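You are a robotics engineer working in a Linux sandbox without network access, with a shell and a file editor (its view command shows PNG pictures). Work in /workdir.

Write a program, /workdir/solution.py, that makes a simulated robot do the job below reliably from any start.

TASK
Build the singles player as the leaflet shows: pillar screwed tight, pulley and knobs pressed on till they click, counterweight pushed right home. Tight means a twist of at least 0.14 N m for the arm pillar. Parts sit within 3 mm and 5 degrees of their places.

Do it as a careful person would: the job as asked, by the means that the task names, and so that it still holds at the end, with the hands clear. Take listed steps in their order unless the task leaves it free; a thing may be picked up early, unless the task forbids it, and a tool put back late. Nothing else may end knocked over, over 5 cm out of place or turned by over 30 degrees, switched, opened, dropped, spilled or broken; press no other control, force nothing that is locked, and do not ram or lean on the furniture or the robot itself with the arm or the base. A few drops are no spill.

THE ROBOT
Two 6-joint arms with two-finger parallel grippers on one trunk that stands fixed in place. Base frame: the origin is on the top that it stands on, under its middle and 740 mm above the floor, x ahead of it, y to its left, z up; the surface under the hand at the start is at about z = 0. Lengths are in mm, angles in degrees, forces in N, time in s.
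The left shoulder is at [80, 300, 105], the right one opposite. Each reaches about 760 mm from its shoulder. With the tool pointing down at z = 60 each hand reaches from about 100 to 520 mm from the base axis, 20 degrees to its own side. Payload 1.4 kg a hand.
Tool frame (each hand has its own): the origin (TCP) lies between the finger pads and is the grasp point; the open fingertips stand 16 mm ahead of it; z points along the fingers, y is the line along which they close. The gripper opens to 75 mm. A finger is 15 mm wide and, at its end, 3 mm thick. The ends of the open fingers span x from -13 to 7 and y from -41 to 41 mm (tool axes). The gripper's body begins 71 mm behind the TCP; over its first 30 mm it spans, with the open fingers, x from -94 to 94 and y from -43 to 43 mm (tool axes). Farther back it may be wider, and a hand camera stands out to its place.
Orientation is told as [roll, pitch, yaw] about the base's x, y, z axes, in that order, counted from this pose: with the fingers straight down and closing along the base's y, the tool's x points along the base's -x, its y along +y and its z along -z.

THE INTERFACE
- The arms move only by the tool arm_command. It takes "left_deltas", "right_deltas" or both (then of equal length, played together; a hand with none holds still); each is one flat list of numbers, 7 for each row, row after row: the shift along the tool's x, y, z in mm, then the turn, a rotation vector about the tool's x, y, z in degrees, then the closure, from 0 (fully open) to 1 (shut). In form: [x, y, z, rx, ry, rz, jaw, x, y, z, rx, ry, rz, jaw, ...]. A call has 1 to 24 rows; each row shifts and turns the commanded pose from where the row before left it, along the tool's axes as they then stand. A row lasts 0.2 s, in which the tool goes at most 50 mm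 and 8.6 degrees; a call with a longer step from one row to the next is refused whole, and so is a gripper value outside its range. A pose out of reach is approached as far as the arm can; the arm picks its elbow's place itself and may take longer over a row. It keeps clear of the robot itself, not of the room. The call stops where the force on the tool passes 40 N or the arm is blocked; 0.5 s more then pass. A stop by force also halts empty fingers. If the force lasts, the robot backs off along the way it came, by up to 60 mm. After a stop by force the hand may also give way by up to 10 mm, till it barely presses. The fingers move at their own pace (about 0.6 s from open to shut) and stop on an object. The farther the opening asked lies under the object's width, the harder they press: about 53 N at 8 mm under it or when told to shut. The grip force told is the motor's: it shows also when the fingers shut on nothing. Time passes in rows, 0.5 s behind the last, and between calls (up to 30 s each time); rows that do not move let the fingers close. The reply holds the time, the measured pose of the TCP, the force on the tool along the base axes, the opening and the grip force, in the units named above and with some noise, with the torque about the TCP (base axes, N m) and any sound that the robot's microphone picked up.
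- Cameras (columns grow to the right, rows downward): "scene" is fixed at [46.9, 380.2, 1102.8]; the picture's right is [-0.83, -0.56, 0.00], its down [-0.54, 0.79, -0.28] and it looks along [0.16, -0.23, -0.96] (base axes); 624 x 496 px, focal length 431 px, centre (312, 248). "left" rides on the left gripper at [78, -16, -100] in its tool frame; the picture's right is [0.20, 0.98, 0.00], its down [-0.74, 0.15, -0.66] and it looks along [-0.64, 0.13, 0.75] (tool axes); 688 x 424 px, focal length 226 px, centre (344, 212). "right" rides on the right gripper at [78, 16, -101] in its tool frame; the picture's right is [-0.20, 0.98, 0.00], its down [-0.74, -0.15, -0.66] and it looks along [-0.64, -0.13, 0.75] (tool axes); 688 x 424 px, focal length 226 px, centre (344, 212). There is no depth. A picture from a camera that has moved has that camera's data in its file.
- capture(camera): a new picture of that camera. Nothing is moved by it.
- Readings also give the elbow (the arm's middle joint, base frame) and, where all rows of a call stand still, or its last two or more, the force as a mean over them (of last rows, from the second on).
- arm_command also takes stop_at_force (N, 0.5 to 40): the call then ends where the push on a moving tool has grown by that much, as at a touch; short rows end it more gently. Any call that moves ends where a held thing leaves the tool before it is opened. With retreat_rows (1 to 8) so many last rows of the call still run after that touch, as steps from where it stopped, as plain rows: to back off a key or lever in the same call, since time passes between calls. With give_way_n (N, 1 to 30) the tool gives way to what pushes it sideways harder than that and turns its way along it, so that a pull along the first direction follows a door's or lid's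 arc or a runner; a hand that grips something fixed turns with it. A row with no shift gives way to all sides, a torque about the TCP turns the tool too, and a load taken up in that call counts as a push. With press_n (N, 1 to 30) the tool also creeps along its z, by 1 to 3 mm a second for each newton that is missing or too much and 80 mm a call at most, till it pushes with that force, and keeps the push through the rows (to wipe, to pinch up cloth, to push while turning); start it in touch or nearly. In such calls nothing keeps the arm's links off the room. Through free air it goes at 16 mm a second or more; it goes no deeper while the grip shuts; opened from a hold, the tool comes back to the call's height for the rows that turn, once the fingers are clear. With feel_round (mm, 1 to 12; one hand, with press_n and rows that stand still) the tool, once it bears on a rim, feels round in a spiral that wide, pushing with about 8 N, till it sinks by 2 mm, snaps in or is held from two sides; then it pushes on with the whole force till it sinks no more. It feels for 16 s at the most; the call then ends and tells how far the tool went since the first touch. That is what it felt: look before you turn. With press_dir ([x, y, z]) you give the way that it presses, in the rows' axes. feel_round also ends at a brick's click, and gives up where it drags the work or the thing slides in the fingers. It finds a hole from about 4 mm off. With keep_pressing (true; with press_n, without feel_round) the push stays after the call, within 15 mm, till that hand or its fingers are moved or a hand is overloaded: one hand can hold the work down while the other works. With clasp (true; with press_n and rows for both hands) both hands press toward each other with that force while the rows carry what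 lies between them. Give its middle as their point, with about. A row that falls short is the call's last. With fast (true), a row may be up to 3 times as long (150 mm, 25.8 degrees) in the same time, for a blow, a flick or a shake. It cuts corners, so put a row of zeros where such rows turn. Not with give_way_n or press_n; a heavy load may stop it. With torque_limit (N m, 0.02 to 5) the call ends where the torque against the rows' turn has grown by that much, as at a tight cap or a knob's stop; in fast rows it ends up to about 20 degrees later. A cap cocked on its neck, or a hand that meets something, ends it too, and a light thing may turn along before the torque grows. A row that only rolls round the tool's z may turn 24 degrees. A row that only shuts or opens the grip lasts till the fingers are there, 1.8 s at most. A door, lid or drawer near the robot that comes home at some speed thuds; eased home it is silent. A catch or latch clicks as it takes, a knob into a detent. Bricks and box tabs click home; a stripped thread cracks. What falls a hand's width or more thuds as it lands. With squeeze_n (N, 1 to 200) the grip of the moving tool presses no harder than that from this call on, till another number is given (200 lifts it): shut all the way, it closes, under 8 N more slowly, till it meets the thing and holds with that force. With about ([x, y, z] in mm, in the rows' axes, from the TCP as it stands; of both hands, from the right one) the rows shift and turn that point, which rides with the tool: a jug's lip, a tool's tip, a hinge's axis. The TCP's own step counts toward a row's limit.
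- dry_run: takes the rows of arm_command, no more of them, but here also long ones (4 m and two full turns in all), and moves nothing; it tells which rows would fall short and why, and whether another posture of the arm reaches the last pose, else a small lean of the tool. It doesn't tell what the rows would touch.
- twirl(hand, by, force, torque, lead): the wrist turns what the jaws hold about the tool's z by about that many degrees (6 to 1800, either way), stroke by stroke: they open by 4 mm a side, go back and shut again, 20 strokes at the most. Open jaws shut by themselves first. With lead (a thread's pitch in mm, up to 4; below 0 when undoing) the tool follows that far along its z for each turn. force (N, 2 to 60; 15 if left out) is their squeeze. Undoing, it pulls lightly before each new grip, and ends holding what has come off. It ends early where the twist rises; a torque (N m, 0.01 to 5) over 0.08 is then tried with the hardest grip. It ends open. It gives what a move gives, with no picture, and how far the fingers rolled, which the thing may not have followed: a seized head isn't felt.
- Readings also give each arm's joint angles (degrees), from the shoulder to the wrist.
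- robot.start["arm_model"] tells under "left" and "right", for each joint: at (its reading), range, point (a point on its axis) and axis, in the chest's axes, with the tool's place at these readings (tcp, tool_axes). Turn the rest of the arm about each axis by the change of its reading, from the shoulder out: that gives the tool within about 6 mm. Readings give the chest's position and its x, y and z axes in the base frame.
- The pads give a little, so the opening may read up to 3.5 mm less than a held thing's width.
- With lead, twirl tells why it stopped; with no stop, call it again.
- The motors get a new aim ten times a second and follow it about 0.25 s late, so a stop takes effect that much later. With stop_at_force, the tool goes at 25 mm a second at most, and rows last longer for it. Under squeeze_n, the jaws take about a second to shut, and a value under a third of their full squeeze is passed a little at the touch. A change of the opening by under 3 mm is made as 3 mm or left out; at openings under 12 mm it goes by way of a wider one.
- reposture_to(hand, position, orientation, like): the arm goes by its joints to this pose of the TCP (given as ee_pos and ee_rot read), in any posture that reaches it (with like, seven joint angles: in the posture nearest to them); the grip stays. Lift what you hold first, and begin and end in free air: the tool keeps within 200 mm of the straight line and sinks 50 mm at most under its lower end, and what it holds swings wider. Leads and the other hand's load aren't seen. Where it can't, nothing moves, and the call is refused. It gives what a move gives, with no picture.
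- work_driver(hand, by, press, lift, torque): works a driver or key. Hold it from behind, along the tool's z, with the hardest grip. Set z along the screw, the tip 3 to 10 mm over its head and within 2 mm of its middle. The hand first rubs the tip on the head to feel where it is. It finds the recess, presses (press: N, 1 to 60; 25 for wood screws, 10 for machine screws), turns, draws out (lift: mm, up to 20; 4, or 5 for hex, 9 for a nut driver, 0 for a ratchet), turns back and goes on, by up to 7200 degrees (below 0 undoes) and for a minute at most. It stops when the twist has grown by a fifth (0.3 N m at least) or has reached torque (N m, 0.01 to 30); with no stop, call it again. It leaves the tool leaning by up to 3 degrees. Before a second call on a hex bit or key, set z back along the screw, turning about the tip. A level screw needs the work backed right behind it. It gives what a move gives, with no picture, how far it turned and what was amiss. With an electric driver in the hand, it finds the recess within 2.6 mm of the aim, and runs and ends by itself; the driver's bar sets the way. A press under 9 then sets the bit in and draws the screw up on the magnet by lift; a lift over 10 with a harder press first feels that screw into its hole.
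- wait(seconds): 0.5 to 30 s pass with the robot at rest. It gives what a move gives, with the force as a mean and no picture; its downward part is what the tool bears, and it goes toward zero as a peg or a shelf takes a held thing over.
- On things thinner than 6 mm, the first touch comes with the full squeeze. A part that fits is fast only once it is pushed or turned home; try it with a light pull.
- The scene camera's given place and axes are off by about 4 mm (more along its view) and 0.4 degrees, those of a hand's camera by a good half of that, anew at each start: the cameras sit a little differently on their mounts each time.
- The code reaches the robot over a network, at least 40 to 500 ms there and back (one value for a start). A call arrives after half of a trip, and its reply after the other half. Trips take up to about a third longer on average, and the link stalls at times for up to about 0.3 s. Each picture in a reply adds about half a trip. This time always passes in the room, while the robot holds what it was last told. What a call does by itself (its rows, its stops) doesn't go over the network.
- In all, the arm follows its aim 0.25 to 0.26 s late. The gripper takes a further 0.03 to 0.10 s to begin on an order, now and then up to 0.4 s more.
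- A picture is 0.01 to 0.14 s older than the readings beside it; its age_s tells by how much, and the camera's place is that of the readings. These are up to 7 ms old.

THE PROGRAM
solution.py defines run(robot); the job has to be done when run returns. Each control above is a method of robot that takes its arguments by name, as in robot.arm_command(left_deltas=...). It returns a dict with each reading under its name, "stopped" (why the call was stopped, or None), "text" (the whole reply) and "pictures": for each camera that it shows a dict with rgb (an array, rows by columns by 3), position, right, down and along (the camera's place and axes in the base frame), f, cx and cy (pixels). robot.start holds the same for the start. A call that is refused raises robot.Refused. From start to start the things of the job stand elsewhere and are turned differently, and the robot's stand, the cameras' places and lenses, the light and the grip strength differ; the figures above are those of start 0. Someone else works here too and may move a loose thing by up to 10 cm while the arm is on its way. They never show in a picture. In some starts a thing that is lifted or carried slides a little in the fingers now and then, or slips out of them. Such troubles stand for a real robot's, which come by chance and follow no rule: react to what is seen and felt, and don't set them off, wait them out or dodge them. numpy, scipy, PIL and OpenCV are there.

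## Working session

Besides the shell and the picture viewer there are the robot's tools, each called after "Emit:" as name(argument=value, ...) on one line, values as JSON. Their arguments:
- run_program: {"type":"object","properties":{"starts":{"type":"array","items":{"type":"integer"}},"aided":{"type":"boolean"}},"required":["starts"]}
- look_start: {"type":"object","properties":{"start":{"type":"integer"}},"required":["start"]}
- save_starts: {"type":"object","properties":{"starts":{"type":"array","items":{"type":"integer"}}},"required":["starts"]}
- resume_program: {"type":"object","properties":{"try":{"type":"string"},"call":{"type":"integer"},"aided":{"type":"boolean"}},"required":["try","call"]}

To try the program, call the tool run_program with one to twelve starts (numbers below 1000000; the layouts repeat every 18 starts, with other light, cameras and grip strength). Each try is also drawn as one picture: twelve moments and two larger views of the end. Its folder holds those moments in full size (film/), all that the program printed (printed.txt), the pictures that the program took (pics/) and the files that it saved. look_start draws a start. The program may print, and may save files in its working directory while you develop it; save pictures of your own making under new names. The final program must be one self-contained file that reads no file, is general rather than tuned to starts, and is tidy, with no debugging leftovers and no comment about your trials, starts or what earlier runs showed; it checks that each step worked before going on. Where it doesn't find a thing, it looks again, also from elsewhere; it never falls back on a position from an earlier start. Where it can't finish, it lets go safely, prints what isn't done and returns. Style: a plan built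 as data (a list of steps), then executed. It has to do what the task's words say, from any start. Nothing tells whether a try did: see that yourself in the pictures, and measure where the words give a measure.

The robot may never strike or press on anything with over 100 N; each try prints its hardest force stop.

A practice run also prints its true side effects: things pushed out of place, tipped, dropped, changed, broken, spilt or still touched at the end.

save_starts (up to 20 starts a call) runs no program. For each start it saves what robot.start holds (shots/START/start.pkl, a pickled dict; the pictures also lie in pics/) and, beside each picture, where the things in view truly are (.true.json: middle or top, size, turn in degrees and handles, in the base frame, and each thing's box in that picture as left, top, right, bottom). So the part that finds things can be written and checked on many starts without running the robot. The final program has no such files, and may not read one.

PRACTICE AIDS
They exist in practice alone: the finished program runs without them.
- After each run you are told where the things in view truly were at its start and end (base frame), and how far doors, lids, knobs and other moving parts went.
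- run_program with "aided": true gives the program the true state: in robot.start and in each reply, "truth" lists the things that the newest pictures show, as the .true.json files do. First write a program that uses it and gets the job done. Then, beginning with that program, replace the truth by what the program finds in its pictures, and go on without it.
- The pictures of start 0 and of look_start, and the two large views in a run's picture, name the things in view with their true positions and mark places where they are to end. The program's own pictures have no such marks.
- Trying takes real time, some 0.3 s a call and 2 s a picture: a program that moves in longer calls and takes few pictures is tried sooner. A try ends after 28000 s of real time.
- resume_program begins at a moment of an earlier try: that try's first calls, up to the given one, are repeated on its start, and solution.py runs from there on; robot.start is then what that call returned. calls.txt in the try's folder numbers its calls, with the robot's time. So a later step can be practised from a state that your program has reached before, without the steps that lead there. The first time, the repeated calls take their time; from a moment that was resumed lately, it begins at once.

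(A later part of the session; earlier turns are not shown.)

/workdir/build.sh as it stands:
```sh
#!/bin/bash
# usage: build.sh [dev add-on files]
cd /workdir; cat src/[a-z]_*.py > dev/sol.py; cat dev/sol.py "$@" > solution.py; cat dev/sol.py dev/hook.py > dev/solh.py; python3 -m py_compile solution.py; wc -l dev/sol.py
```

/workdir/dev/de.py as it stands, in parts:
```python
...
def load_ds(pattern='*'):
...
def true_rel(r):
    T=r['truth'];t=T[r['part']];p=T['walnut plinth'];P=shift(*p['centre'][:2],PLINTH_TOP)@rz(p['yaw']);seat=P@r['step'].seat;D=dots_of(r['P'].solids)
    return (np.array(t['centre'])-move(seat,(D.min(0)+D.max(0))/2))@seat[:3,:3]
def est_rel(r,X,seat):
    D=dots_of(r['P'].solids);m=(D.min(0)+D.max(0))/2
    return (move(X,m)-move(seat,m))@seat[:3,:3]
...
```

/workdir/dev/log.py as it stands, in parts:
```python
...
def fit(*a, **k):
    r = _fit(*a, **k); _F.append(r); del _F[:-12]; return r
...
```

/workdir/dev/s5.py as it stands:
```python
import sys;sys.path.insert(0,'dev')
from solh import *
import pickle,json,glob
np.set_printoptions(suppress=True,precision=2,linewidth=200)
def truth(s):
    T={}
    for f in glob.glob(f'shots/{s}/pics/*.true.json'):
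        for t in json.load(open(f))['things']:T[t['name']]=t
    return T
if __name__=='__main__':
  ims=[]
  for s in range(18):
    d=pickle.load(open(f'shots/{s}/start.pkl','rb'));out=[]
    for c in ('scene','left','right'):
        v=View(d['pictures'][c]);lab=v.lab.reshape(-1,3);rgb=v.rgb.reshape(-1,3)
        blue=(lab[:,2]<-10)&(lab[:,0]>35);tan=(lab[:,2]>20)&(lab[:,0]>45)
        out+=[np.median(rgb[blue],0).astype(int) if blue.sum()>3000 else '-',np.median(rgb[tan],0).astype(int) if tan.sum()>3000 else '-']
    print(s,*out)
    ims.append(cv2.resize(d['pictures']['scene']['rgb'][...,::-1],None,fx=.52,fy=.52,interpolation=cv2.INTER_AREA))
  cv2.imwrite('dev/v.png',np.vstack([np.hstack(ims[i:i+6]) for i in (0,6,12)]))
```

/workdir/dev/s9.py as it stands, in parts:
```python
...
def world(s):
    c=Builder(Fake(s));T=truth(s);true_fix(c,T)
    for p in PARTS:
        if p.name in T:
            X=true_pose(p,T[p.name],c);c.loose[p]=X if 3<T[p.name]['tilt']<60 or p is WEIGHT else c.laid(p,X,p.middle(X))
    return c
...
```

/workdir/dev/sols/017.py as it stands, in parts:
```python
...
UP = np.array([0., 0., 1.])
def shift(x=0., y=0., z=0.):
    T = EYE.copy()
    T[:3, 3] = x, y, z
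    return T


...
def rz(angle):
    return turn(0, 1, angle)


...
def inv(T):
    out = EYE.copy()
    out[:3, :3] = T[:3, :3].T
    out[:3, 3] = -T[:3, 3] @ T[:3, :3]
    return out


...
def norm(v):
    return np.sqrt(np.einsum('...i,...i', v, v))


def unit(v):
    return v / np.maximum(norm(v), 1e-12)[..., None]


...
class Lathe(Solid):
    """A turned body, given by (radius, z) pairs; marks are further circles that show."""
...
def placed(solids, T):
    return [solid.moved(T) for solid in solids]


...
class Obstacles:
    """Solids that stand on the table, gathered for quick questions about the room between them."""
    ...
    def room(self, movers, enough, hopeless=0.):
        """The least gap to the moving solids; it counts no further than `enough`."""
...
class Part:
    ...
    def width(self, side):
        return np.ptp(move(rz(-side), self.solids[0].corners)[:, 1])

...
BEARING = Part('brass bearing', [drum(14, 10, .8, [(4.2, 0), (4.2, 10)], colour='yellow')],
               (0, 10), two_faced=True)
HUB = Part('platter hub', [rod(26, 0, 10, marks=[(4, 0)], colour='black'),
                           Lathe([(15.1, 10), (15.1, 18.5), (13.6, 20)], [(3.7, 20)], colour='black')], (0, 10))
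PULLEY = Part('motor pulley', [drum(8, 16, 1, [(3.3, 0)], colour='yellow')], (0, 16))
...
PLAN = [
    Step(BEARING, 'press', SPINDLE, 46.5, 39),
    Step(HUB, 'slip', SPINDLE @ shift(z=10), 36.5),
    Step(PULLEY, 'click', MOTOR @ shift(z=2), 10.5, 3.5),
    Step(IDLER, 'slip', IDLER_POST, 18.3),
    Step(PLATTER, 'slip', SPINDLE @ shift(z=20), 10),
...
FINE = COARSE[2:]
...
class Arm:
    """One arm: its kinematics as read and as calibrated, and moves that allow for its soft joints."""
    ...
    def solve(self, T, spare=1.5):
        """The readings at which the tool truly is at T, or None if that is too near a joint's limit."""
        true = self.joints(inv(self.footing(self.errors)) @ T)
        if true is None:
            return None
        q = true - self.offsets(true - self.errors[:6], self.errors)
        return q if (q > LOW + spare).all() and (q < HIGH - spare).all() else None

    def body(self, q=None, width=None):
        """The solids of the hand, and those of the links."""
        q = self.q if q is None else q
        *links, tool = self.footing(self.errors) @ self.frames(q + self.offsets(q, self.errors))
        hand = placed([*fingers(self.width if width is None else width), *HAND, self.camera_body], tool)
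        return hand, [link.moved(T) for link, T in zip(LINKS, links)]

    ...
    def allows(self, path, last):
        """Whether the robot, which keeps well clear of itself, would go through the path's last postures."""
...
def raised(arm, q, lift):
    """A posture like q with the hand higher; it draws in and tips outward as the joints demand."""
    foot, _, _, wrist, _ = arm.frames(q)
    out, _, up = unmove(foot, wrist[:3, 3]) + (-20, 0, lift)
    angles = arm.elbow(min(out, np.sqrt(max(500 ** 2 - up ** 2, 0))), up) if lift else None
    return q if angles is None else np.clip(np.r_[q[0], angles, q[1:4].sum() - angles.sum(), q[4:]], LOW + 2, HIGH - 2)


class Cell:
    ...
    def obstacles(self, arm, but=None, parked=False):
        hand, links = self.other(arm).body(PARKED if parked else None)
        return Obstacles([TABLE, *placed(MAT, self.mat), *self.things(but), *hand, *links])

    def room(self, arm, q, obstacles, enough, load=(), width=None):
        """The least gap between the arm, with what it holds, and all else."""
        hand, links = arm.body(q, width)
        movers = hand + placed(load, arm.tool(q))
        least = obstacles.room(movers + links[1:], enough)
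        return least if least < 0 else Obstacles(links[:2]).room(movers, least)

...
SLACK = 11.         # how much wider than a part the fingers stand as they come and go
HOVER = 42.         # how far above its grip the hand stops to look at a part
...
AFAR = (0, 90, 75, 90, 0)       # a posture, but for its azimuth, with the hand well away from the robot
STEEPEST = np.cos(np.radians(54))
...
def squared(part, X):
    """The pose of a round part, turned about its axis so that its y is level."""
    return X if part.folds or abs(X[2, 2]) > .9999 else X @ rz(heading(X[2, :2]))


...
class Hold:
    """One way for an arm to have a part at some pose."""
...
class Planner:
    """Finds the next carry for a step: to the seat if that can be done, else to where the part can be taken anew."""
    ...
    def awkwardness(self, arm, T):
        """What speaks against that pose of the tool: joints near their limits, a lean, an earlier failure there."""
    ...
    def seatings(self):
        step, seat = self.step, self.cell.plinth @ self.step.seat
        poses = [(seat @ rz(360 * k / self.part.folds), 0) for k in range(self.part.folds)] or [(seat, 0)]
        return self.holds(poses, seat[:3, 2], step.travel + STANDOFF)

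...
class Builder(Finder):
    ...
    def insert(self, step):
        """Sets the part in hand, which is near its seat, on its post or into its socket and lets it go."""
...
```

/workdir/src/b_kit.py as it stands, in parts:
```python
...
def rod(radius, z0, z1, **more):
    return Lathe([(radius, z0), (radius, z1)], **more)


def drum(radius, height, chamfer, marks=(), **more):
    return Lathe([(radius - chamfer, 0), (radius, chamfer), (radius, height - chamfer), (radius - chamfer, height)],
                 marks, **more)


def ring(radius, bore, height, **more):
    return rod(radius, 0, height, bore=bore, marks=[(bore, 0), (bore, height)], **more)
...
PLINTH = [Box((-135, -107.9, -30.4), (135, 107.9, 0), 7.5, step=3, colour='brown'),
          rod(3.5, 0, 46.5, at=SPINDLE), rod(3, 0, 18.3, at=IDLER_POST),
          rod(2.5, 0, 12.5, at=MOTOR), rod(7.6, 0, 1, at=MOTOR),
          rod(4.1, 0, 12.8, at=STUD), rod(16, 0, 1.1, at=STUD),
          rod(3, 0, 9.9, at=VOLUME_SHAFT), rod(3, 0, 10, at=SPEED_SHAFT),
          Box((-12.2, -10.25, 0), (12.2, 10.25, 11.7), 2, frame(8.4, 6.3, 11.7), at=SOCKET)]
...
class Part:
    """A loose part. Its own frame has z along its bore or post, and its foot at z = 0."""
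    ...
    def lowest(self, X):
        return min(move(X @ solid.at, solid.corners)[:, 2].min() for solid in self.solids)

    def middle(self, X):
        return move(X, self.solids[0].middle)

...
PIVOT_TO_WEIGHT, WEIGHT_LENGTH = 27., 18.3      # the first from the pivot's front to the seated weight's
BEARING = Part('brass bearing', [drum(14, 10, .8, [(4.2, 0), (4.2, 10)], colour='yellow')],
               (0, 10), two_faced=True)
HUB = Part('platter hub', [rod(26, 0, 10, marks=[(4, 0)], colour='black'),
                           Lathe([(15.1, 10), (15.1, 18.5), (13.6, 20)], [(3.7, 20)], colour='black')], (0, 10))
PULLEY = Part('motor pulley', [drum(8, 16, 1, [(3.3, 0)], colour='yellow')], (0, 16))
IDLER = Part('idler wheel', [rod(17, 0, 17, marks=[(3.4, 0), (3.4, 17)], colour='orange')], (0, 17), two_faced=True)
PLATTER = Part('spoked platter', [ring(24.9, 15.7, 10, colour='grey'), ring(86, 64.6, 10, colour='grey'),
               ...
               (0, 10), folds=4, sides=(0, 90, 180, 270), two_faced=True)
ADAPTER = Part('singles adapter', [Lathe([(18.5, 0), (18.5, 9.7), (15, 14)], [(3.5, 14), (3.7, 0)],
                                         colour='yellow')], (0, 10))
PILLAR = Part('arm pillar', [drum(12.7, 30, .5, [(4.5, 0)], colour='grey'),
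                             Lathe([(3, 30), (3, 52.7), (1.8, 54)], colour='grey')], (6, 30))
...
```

```bash
cd /workdir && python3 - <<'EOF'
import re
s=open('src/b_kit.py').read()
s=s.replace("""def drum(radius, height, chamfer, marks=(), **more):
    return Lathe([(radius - chamfer, 0), (radius, chamfer), (radius, height - chamfer), (radius - chamfer, height)],
                 marks, **more)


""","")
s=s.replace("""BEARING = Part('brass bearing', [drum(14, 10, .8, [(4.2, 0), (4.2, 10)], colour='yellow')],
               (0, 10), two_faced=True)""","""BEARING = Part('brass bearing', [Lathe([(13.45, 0), (13.9, .45), (13.9, 9.55), (13.45, 10)], [(3.9, 0), (3.9, 10)],
                                       colour='yellow')], (0, 10), two_faced=True)""")
s=s.replace("[drum(8, 16, 1, [(3.3, 0)], colour='yellow')]","[Lathe([(8, 0), (8, 14.85), (7.25, 16)], [(3.3, 0)], colour='yellow')]")
s=s.replace("[rod(17, 0, 17, marks=[(3.4, 0), (3.4, 17)], colour='orange')], (0, 17), two_faced=True)","[rod(17, 0, 17.2, marks=[(3.8, 0), (3.8, 17.2)], colour='orange')], (0, 17),\n             two_faced=True)")
s=s.replace("[Lathe([(18.5, 0), (18.5, 9.7), (15, 14)], [(3.5, 14), (3.7, 0)],","[Lathe([(18.5, 0), (18.5, 9.9), (15.1, 14.4)], [(3.7, 14.4), (3.7, 0)],")
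s=s.replace("[drum(12.7, 30, .5, [(4.5, 0)], colour='grey'),","[Lathe([(13.2, 0), (13.2, 29), (12.2, 30)], [(4.5, 0)], colour='grey'),")
open('src/b_kit.py','w').write(s)
EOF
./build.sh dev/hook.py dev/log.py; cat > dev/de7.py <<'EOF'
from de import *
D=load_ds();last=None
for i,r in enumerate(D):
    if r['kind']=='study' and 'est' in r: st=r;last=None
    if r['kind']=='both' and 'seat' in r and last is None and abs(st['est'][2,2])>.99:
        last=1;X=r['est'];ray=unit(r['P'].middle(X)-r['view'].eye);X=shift(*ray*(true_rel(r)[2]-est_rel(r,X,r['seat'])[2])/(ray@r['seat'][:3,2]))@X
        G=r['taken'][1]@r['taken'][0]@inv(r['tool'])@X;z=r['P'].lowest(G);g=8*(z>4)
        f=fit([st['view']],r['P'].solids,st['est'],(9,9,9,.05,.05,.1),rounds=FINE)
        h=fit([r['view']],r['P'].solids,r['est'],(9,3,9,.1,.1,.1),r['tool'],rounds=FINE,screens=placed(PLINTH,r['plinth'])+r['assembly'])
        print(r['run'][-2:],r['part'][-7:],'true z at grasp',round(z-g,1),'by size',round(r['P'].lowest(f.pose)-g,1),'used',round(r['P'].lowest(st['est'])-g,1),'held by size err',round(est_rel(r,h.pose,r['seat'])[2]-true_rel(r)[2],1),'reach',round(norm(G[:2,3]-(60,300*r['view'].arm.side))))
EOF
python3 dev/de7.py
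```

```text
1950 dev/sol.py
27 bearing true z at grasp 0.1 by size -0.5 used 0.2 held by size err 0.2 reach 166
29 bearing true z at grasp 1.1 by size -0.0 used 0.2 held by size err -0.4 reach 142
29 ter hub true z at grasp 0.8 by size 0.9 used 0.3 held by size err 0.1 reach 427
29  pulley true z at grasp 2.0 by size -1.5 used 0.3 held by size err 1.5 reach 414
31 bearing true z at grasp 0.9 by size 0.4 used 0.4 held by size err 1.4 reach 294
31 ter hub true z at grasp -7.0 by size 1.0 used 0.4 held by size err 1.2 reach 171
31  pulley true z at grasp 2.7 by size 0.4 used 0.8 held by size err -0.2 reach 246
31 r wheel true z at grasp 1.0 by size -1.4 used -0.4 held by size err -0.8 reach 377
31 platter true z at grasp 0.4 by size 0.3 used 0.1 held by size err -0.1 reach 409
31 adapter true z at grasp 0.7 by size 0.4 used 0.4 held by size err -0.3 reach 246
31  pillar true z at grasp 1.2 by size 0.4 used 1.1 held by size err -0.3 reach 317
32 ter hub true z at grasp 0.6 by size -0.6 used -0.2 held by size err -0.0 reach 313
32  pulley true z at grasp 0.7 by size -2.4 used 0.1 held by size err 0.7 reach 217
32  pulley true z at grasp 0.4 by size -2.1 used 0.3 held by size err 0.0 reach 219
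32 r wheel true z at grasp 1.8 by size 2.1 used 0.9 held by size err 1.3 reach 432
32 platter true z at grasp -0.6 by size -0.8 used -0.3 held by size err -0.1 reach 464
32 adapter true z at grasp 1.9 by size 4.3 used 1.9 held by size err 0.6 reach 329
34 bearing true z at grasp 0.4 by size -1.3 used 0.3 held by size err 0.4 reach 150
```

```bash
cd /workdir && cat dev/dv.py dev/s6.py; grep -h "find" runs/017*/log.txt | awk '{print $4,$5,$7}' | sort | awk '{k=$1; if($2 !~ /^[0-9]/){m=$3}else{m="w"}; a[k]=a[k]" "m} END{for(k in a)print k,a[k]}'; grep -h "find counter" runs/017*/log.txt | cut -c1-150;  grep -h "find arm rest" runs/017*/log.txt | cut -c1-150
```

```text
from pv import *
import time,json,glob
def load(run):
    c,get,out,d=views_of(run);c.__class__=Finder
    last=min(d['cks']);c.views=[get(n) for n in out if n<=last];T=d['cks'][last]['truth']
    return c,T
pal=np.array([(120,170,200),(200,130,80),(40,70,120),(255,255,255),(150,150,150),(0,0,0),(0,0,255),(0,128,255),(0,255,255),(190,230,240)],np.uint8)
if __name__=='__main__':
  ims=[]
  for run in sys.argv[1:]:
    c,T=load(run);t=time.time()
    x,y=np.mgrid[-60:570:2.5,-700:700:2.5];P=np.c_[x.ravel(),y.ravel(),0*x.ravel()];P[:,2]=4+8*(c.on_mat(P)>0)
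    votes=np.zeros((len(P),len(NAMES)));scr=placed(PLINTH[:1],c.plinth)+placed(LEAFLET,c.leaflet)+STAND
    for v in c.views:
        near=np.flatnonzero(norm(P-v.eye)<600);near=near[v.sees(P[near],scr)];u=v.pixels(P[near]).round().astype(int)
        votes[near,v.names[u[:,1],u[:,0]]]+=(300/norm(P[near]-v.eye))**2
    print(time.time()-t)
    im=(votes@pal/(votes.sum(1,keepdims=True)+1e-9)).reshape(*x.shape,3).astype(np.uint8);im[votes.sum(1).reshape(x.shape)==0]=(0,100,0)
    ims.append(cv2.resize(im[::-1,::-1],None,fx=1.4,fy=1.4))
  sheet(ims,2)
from s5 import *
import time
class Fake:
    def __init__(s,n): s.start=pickle.load(open(f'shots/{n}/start.pkl','rb'))
    class Refused(Exception): pass
    def capture(s,camera): return s.start
    def dry_run(s,**k): raise s.Refused
if __name__=='__main__':
  for s in range(18):
    t=time.time();c=Cell(Fake(s));v=c.overview();T=truth(s)
    c.mat = c.find_flat([v], MAT, ['table'], MAT_TOP, (25, 70, 4), (0,));c.mat = fit([v], MAT, c.mat, FLAT, rounds=FINE).pose;c.find_plinth([v]);c.find_leaflet([v])
    o=[]
    for n,X,a in (('blue work mat', c.mat,90), ('walnut plinth', c.plinth,0), ('singles player leaflet', c.leaflet@shift(96),90)):
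        if n in T:o+=[np.r_[X[:2,3]-T[n]['centre'][:2],(heading(X[:,0])-a-T[n]['yaw']+180)%360-180].round(0)]
    print(s,*o,round(time.time()-t,1))
  t=time.time();print(np.array(c.calibration_postures(c.arms[0],7)),time.time()-t);print(np.array(c.calibration_postures(c.arms[1],7)))
volume  0.83 0.84 0.85 0.85 0.85 0.87 0.88 0.89 0.9
singles  0.81 0.83 0.84 0.84 0.86 0.86 0.87 0.89 0.89
counterweight  w w w w w w w w w
platter  0.63 0.69 0.7 0.75 0.78 0.78 0.82 0.84 0.84
idler  0.82 0.82 0.85 0.85 0.86 0.87 0.89 0.89 0.93
spoked  0.75 0.77 0.79 0.8 0.82 0.83 0.84 0.86 0.89
tone  0.74 0.76 0.77 0.81 0.81 0.82 0.84 0.84 0.85
speed  0.85 0.9 0.9 0.91 0.92 0.93 0.93 0.93 0.94
motor  0.8 0.8 0.82 0.82 0.83 0.83 0.87 0.87 0.88
arm  0.68 0.71 0.71 0.75 0.75 0.77 0.8 0.81 0.85 0.63 0.71 0.72 0.74 0.74 0.8 0.82 0.82 0.83
brass  0.76 0.79 0.79 0.8 0.84 0.86 0.87 0.88 0.88
[80 t214] find counterweight 32 0.78 [ 355. -216.   25.] 90  TRUE [355.0, -215.0, 23.0] yaw -90.0 tilt 90
[82 t224] find counterweight 32 0.76 [ 355. -116.   23.] 90  TRUE [355.0, -115.0, 23.0] yaw -90.0 tilt 90
[79 t245] find counterweight 31 0.73 [ 366. -493.   22.] 90  TRUE [358.0, -499.0, 23.0] yaw -90.0 tilt 90
[81 t236] find counterweight 32 0.77 [ 354. -115.   24.] 90  TRUE [355.0, -115.0, 23.0] yaw -90.0 tilt 90
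[85 t230] find counterweight 32 0.77 [357. -20.  22.] 90  TRUE [356.0, -19.0, 23.0] yaw -90.0 tilt 90
[86 t249] find counterweight 31 0.74 [457. -82.  18.] 90  TRUE [355.0, -15.0, 23.0] yaw -90.0 tilt 90
[76 t204] find counterweight 32 0.74 [360. -94.  22.] 90  TRUE [360.0, -93.0, 23.0] yaw -90.0 tilt 90
[79 t229] find counterweight 31 0.66 [355. -16.  21.] 90  TRUE [355.0, -15.0, 23.0] yaw -90.0 tilt 90
[82 t234] find counterweight 32 0.69 [ 305. -164.   22.] 90  TRUE [305.0, -165.0, 23.0] yaw -90.0 tilt 90
[80 t214] find arm rest 32 0.71 [ 452. -286.   29.] 0  TRUE [450.0, -285.0, 32.0] yaw -90.0 tilt 0
[82 t224] find arm rest 32 0.8 [ 450. -187.   27.] 0  TRUE [450.0, -185.0, 32.0] yaw -90.0 tilt 0
[79 t245] find arm rest 31 0.72 [ 461. -564.   25.] 0  TRUE [452.0, -570.0, 32.0] yaw -90.0 tilt 0
[81 t236] find arm rest 32 0.74 [ 451. -184.   27.] 0  TRUE [450.0, -185.0, 32.0] yaw -90.0 tilt 0
[85 t230] find arm rest 32 0.83 [451. -89.  30.] 0  TRUE [451.0, -89.0, 32.0] yaw -90.0 tilt 0
[86 t249] find arm rest 31 0.63 [505. 293.  15.] 90  TRUE [450.0, -85.0, 32.0] yaw -90.0 tilt 0
[76 t204] find arm rest 32 0.82 [ 454. -165.   27.] 0  TRUE [455.0, -163.0, 32.0] yaw -90.0 tilt 0
[79 t229] find arm rest 31 0.74 [451. -87.  28.] 0  TRUE [450.0, -85.0, 32.0] yaw -90.0 tilt 0
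[82 t234] find arm rest 32 0.82 [ 403. -236.   27.] 0  TRUE [400.0, -235.0, 32.0] yaw -90.0 tilt 0
```

```bash
cd /workdir && python3 dev/s9.py 3; python3 - <<'EOF'
import sys;sys.path.insert(0,'dev')
from s9 import *
T=truth(3)
for t in T.values(): print(t['name'],t['centre'],t['yaw'],t['tilt'],t['foot_top_z'])
EOF
ls shots/3 shots/3/pics 2>/dev/null | head -20
```

```text
3 beari:!!no hand can get at the brass bearing or at its seat hub:L-7/-7 pulle:!!no hand can get at the motor pulley or at its seat wheel:R-15/-15 platt:L-7/-7 adapt:L-7/-7 pilla:R-30/44@100,0>L-7/-7+l0x11 rest:R-23/-23 arm:L-15/-15 count:L-38/-38+l0 knob:R-30/-30 knob:R-7/-7@190,0>L-7/-7 9
walnut plinth [277.0, 135.0, 51.0] 167.0 0 [8.0, 94.0]
brass bearing [141.0, 356.0, 10.0] -169.0 22 [-1.0, 20.0]
platter hub [216.0, 367.0, 18.0] -124.0 0 [8.0, 28.0]
idler wheel [220.0, -204.0, 17.0] 6.0 0 [8.0, 25.0]
spoked platter [401.0, 446.0, 13.0] -70.0 0 [8.0, 18.0]
singles adapter [162.0, -80.0, 15.0] 154.0 0 [8.0, 22.0]
arm rest [400.0, -235.0, 32.0] -90.0 0 [8.0, 57.0]
tone arm [308.0, -89.0, 19.0] -90.0 0 [8.0, 30.0]
counterweight [305.0, -165.0, 23.0] -90.0 90 [11.0, 35.0]
motor pulley [138.0, 464.0, 8.0] 88.0 90 [-3.0, 19.0]
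arm pillar [447.0, -153.0, 21.0] 72.0 90 [8.0, 34.0]
speed knob [424.0, -271.0, 17.0] -89.0 0 [8.0, 26.0]
volume knob [286.0, -288.0, 17.0] 103.0 0 [8.0, 26.0]
blue work mat [305.0, 110.0, 7.0] -90.0 0 [0.0, 14.0]
singles player leaflet [582.0, 97.0, 133.0] -89.0 0 [0.0, 265.0]
shots/3:
pics
start.pkl

shots/3/pics:
000_left.json
000_left.png
000_left.true.json
000_right.json
000_right.png
000_right.true.json
000_scene.json
000_scene.png
000_scene.true.json
```

Emit:
look_start(start=3)

```text
t: 0.0
left_ee_pos: [397.4, 295.2, 112.1]
left_ee_rot: [-0.6, 0.9, 0.0]
left_force: [-0.8, -0.3, 0.0]
left_torque: [0.02, -0.06, 0.04]
left_width: 75.0
left_grasp_force: 0.1
left_joint angles: [0.5, 25.3, 0.0, 76.6, 79.0, 89.4, 0.5]
left_elbow: [192.8, 298.9, 344.0]
right_ee_pos: [396.9, -295.9, 119.4]
right_ee_rot: [0.4, 1.9, -0.2]
right_force: [0.1, -1.0, -0.3]
right_torque: [-0.01, -0.01, -0.03]
right_width: 75.0
right_grasp_force: 0.1
right_joint angles: [0.4, 26.3, 0.0, 73.7, 81.8, 89.6, 0.7]
right_elbow: [197.0, -298.9, 342.1]
chest position: [0.1, -0.0, 105.1]
chest axes: [[1.0, 0.0, 0.0], [0.0, 1.0, 0.0], [0.0, 0.0, 1.0]]
pictures: runs/018_start3/pics/000_scene.png, runs/018_start3/pics/000_right.png, runs/018_start3/pics/000_left.png
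```

View /workdir/runs/018_start3/pics/000_scene.png

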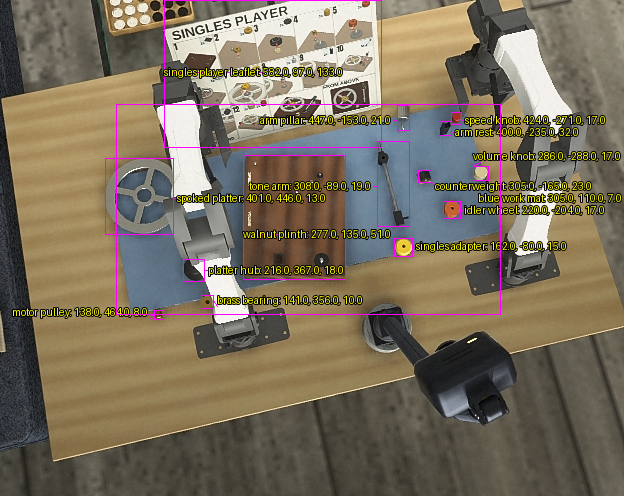

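```bash
cd /workdir && cat > dev/why2.py <<'EOF'
from s9 import *
import collections
def diag(P,hold,way=UP,reach=HOVER):
    arm, own = hold.arm, Obstacles(placed(P.part.solids, hold.pose));m=np.full(6,99.)
    for back in (0, reach, reach / 2):
        q = arm.solve(shift(*way * back) @ hold.tool, 1.5)
        if q is None: return None
        hand, links = arm.body(q, hold.width + SLACK);O=P.obstacles[arm]
        m=np.minimum(m,[O.room(hand[:2],20,-99),own.room(hand,20,-99),O.room(hand[2:],20,-99),O.room(links[1:],20,-99),Obstacles(links[:2]).room(hand,50,-99),99])
    return m[:5]
def listing(c,st,X,n=12):
    P=Planner(c,st);X=squared(st.part,X);out=[]
    for side in st.part.sides or np.arange(0,360,15):
        for lean,G in P.bites.items():
            grip=rz(side)@G;T=X@grip
            if T[2,2]>-STEEPEST or abs(T[2,1])>.6: continue
            for arm in c.arms:
                if np.isfinite(P.awkwardness(arm,T)):
                    m=diag(P,Hold(arm,X,grip,st.part.width(side),0))
                    if m is not None: out.append(((m-(1,2,5,8,6)).min(),arm.name,side,lean,m.round(1),arm.solve(T).round(0),T[2,1].round(2)))
    out.sort(key=lambda o:-o[0]);print(st.part.name,len(out))
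    for o in out[:n]: print('  ',round(o[0],1),*o[1:])
if __name__=='__main__':
    c=world(3)
    listing(c,PLAN[0],c.loose[BEARING]);print(len(Planner(c,PLAN[0]).seatings()));del c.loose[BEARING],c.loose[HUB]
    listing(c,PLAN[2],c.loose[PULLEY]);print(c.loose[PULLEY])
EOF
python3 dev/why2.py
```

```text
brass bearing 190
   -3.4 left 30 52.5 [ 1.8  5.5 11.8 20.   2.6] [-37.  15. 130.  71.  86. -13.] -0.19
   -4.3 left 45 52.5 [ 1.8  5.5  0.7 20.   3.9] [-47.  18. 128.  72.  81. -12.] -0.26
   -7.2 left 15 52.5 [ 2.8  5.5 20.  20.  -1.2] [-26.  11. 131.  69.  92. -13.] -0.1
   -8.2 left 60 45.0 [-0.   5.5  1.8 20.  -2.2] [-58.  14. 132.  69.  75. -10.] -0.32
   -8.3 left 45 45.0 [ 1.4  5.5 14.4 20.  -2.3] [-48.  11. 132.  68.  80. -12.] -0.26
   -8.8 left 60 52.5 [ 1.6  5.5 -3.8 18.4  3. ] [-57.  22. 128.  73.  76. -11.] -0.32
   -10.6 left 75 45.0 [-1.   5.5 -3.3 20.  -4.6] [-68.  18. 133.  69.  70.  -9.] -0.36
   -10.6 left 0 67.5 [-8.7  5.5 -5.5 -2.6  0.6] [-13.  25. 128.  71. 100.  -9.] 0.0
   -10.9 left 30 45.0 [ 2.5  5.5 20.  20.  -4.9] [-38.   7. 133.  67.  85. -13.] -0.19
   -14.0 left 0 52.5 [ 3.4  5.5 20.  20.  -8. ] [-15.   8. 134.  68.  98. -13.] 0.0
   -14.4 left 120 22.5 [-2.5  5.5  8.5 20.  -8.4] [-99.  -4. 151.  60.  63.  10.] -0.32
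   -14.7 left 120 15.0 [-0.6  5.5 17.9 20.  -8.7] [-98. -15. 154.  60.  64.  15.] -0.32
18
motor pulley 56
   -1.5 left 15 120.0 [-0.5  5.5 17.4 20.  46.4] [-80.  24. 114.  71.  74.  -0.] -0.26
   -3.2 left 15 105.0 [-2.2  5.5 20.  20.  37.4] [-81.   8. 127.  58.  74.   4.] -0.26
   -3.2 left 15 82.5 [-2.2  5.5 20.  20.  14.9] [-80. -16. 144.  42.  77.  10.] -0.26
   -3.3 left 15 97.5 [-2.3  5.5 20.  20.  33.1] [-81.   0. 132.  53.  75.   6.] -0.26
   -3.3 left 15 90.0 [-2.3  5.5 20.  20.  23.1] [-80.  -8. 138.  47.  76.   8.] -0.26
   -3.4 left 15 67.5 [-2.4  5.5 20.  20.   5.7] [-77. -35. 155.  35.  81.  16.] -0.26
   -3.4 left 15 112.5 [-2.4  5.5 20.  20.  44.1] [-81.  16. 121.  64.  74.   2.] -0.26
   -3.4 left 15 75.0 [-2.4  5.5 20.  20.   8.9] [-79. -25. 149.  38.  79.  13.] -0.26
   -3.5 left 15 52.5 [-2.5  5.5 20.  20.   2.5] [-70. -57. 165.  32.  90.  23.] -0.26
   -3.5 left 15 127.5 [-1.2  5.5  1.5 20.  46.4] [-80.  31. 109.  76.  74.  -2.] -0.26
   -3.9 left 345 97.5 [-2.9  5.5 20.  20.  50. ] [-61.   8. 124.  61. 100.  29.] 0.26
   -4.1 left 0 112.5 [-3.1  5.5 20.  20.  48.9] [-73.  17. 118.  66.  85.  14.] 0.0
[[  0.    -1.    -0.03 138.28]
 [  0.     0.03  -1.   472.  ]
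 [  1.     0.     0.     8.  ]
 [  0.     0.     0.     1.  ]]
```

```bash
cd /workdir && python3 - <<'EOF'
import sys;sys.path.insert(0,'dev')
from why2 import *
c=world(3);st=PLAN[0];P=Planner(c,st);X=squared(st.part,c.loose[BEARING]);out=[];arm=c.arms[0]
for side in np.arange(0,360,7.5):
  for lean,G in P.bites.items():
    grip=rz(side)@G;T=X@grip
    if T[2,2]>-.5 or abs(T[2,1])>.6 or not np.isfinite(P.awkwardness(arm,T)): continue
    m=diag(P,Hold(arm,X,grip,28,0))
    if m is not None and m[0]>-2 and m[2]>-8 and m[4]>-14: out.append((float(side),float(lean),m.round(0).tolist(),[arm.solve(shift(z=b)@T).round(1).tolist() for b in (42,21,0)]))
print(len(out))
open('dev/x6.py','w').write(f'''
def run(robot):
    arm=Arm(robot,'left')
    for side,lean,m,(above,between,there) in {out}:
        above=np.array(above)
        stations = [arm.q, np.r_[arm.q[0], AFAR], np.r_[above[0], AFAR], raised(arm, above, 60)]
        path=[*(q for a, b in zip(stations, stations[1:]) for q in np.linspace(a, b, 5)[1:]), above, np.array(between), np.array(there)]
        print(side,lean,m,arm.allows(path,3),arm.allows(path,1))
''')
EOF
./build.sh dev/x6.py
```

```text
35
1950 dev/sol.py
```

Emit:
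run_program(starts=[3])

```text
start 3: the program ran to its end; ended at 20 s after 70 calls; force stops 0; side effects: none; picture: runs/019_start3/film.png
truly, at the start (base frame, mm): walnut plinth middle [277.0, 135.0, 51.0], turned 167.0 degrees; brass bearing middle [141.0, 356.0, 10.0], turned -169.0 degrees; platter hub middle [216.0, 367.0, 18.0], turned -124.0 degrees; idler wheel middle [220.0, -204.0, 17.0], turned 6.0 degrees; spoked platter middle [401.0, 446.0, 13.0], turned -70.0 degrees; singles adapter middle [162.0, -80.0, 15.0], turned 154.0 degrees; arm rest middle [400.0, -235.0, 32.0], turned -90.0 degrees; tone arm middle [308.0, -89.0, 19.0], turned -90.0 degrees; counterweight middle [305.0, -165.0, 23.0], turned -90.0 degrees; motor pulley middle [138.0, 464.0, 8.0], turned 88.0 degrees; arm pillar middle [447.0, -153.0, 21.0], turned 72.0 degrees; speed knob middle [424.0, -271.0, 17.0], turned -89.0 degrees; volume knob middle [286.0, -288.0, 17.0], turned 103.0 degrees; blue work mat middle [305.0, 110.0, 7.0], turned -90.0 degrees; singles player leaflet middle [582.0, 97.0, 133.0], turned -89.0 degrees
truly, at the end (base frame, mm): walnut plinth middle [277.0, 135.0, 51.0], turned 167.0 degrees; brass bearing middle [141.0, 356.0, 10.0], turned -169.0 degrees; platter hub middle [216.0, 367.0, 18.0], turned -124.0 degrees; idler wheel middle [220.0, -204.0, 17.0], turned 6.0 degrees; spoked platter middle [401.0, 446.0, 13.0], turned -70.0 degrees; singles adapter middle [162.0, -80.0, 15.0], turned 154.0 degrees; arm rest middle [400.0, -235.0, 32.0], turned -90.0 degrees; tone arm middle [308.0, -89.0, 19.0], turned -90.0 degrees; counterweight middle [305.0, -165.0, 23.0], turned -90.0 degrees; motor pulley middle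 [138.0, 464.0, 8.0], turned 88.0 degrees; arm pillar middle [447.0, -153.0, 21.0], turned 72.0 degrees; speed knob middle [424.0, -271.0, 17.0], turned -89.0 degrees; volume knob middle [286.0, -288.0, 17.0], turned 103.0 degrees; blue work mat middle [305.0, 110.0, 7.0], turned -90.0 degrees; singles player leaflet middle [582.0, 97.0, 133.0], turned -89.0 degrees
0.0 52.5 [3.0, 6.0, 20.0, 20.0, -8.0] True True
7.5 45.0 [2.0, 6.0, 20.0, 20.0, -11.0] False False
7.5 52.5 [3.0, 6.0, 20.0, 20.0, -4.0] True True
15.0 45.0 [2.0, 6.0, 20.0, 20.0, -9.0] False False
15.0 52.5 [3.0, 6.0, 20.0, 20.0, -1.0] True True
22.5 45.0 [2.0, 6.0, 20.0, 20.0, -7.0] False False
22.5 52.5 [3.0, 6.0, 17.0, 20.0, 1.0] True True
30.0 37.5 [3.0, 6.0, 20.0, 20.0, -13.0] False False
30.0 45.0 [3.0, 6.0, 20.0, 20.0, -5.0] False False
30.0 52.5 [2.0, 6.0, 12.0, 20.0, 3.0] True True
37.5 37.5 [3.0, 6.0, 20.0, 20.0, -12.0] False False
37.5 45.0 [2.0, 6.0, 20.0, 20.0, -3.0] False False
37.5 52.5 [2.0, 6.0, 6.0, 20.0, 4.0] True True
45.0 37.5 [2.0, 6.0, 20.0, 20.0, -11.0] False False
45.0 45.0 [1.0, 6.0, 14.0, 20.0, -2.0] False False
45.0 52.5 [2.0, 6.0, 1.0, 20.0, 4.0] True True
52.5 37.5 [1.0, 6.0, 20.0, 20.0, -11.0] False False
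52.5 45.0 [1.0, 6.0, 8.0, 20.0, -2.0] False False
52.5 52.5 [2.0, 6.0, -4.0, 20.0, 4.0] True True
60.0 37.5 [0.0, 6.0, 15.0, 20.0, -10.0] False False
60.0 45.0 [-0.0, 6.0, 2.0, 20.0, -2.0] True True
60.0 52.5 [2.0, 6.0, -4.0, 18.0, 3.0] True True
67.5 37.5 [-0.0, 6.0, 11.0, 20.0, -11.0] False False
67.5 45.0 [-1.0, 6.0, -2.0, 20.0, -3.0] False False
75.0 37.5 [-1.0, 6.0, 9.0, 20.0, -13.0] False False
75.0 45.0 [-1.0, 6.0, -3.0, 20.0, -5.0] False False
97.5 0.0 [-1.0, 6.0, 20.0, 20.0, -14.0] False False
105.0 7.5 [-1.0, 6.0, 20.0, 20.0, -9.0] False False
105.0 15.0 [-1.0, 6.0, 20.0, 20.0, -13.0] False False
105.0 22.5 [-1.0, 6.0, 17.0, 20.0, -14.0] False False
112.5 7.5 [-1.0, 6.0, 20.0, 20.0, -12.0] False False
112.5 15.0 [-1.0, 6.0, 20.0, 20.0, -10.0] False False
112.5 22.5 [-1.0, 6.0, 13.0, 20.0, -11.0] False False
120.0 15.0 [-1.0, 6.0, 18.0, 20.0, -9.0] False False
352.5 52.5 [3.0, 6.0, 20.0, 20.0, -12.0] False False
```

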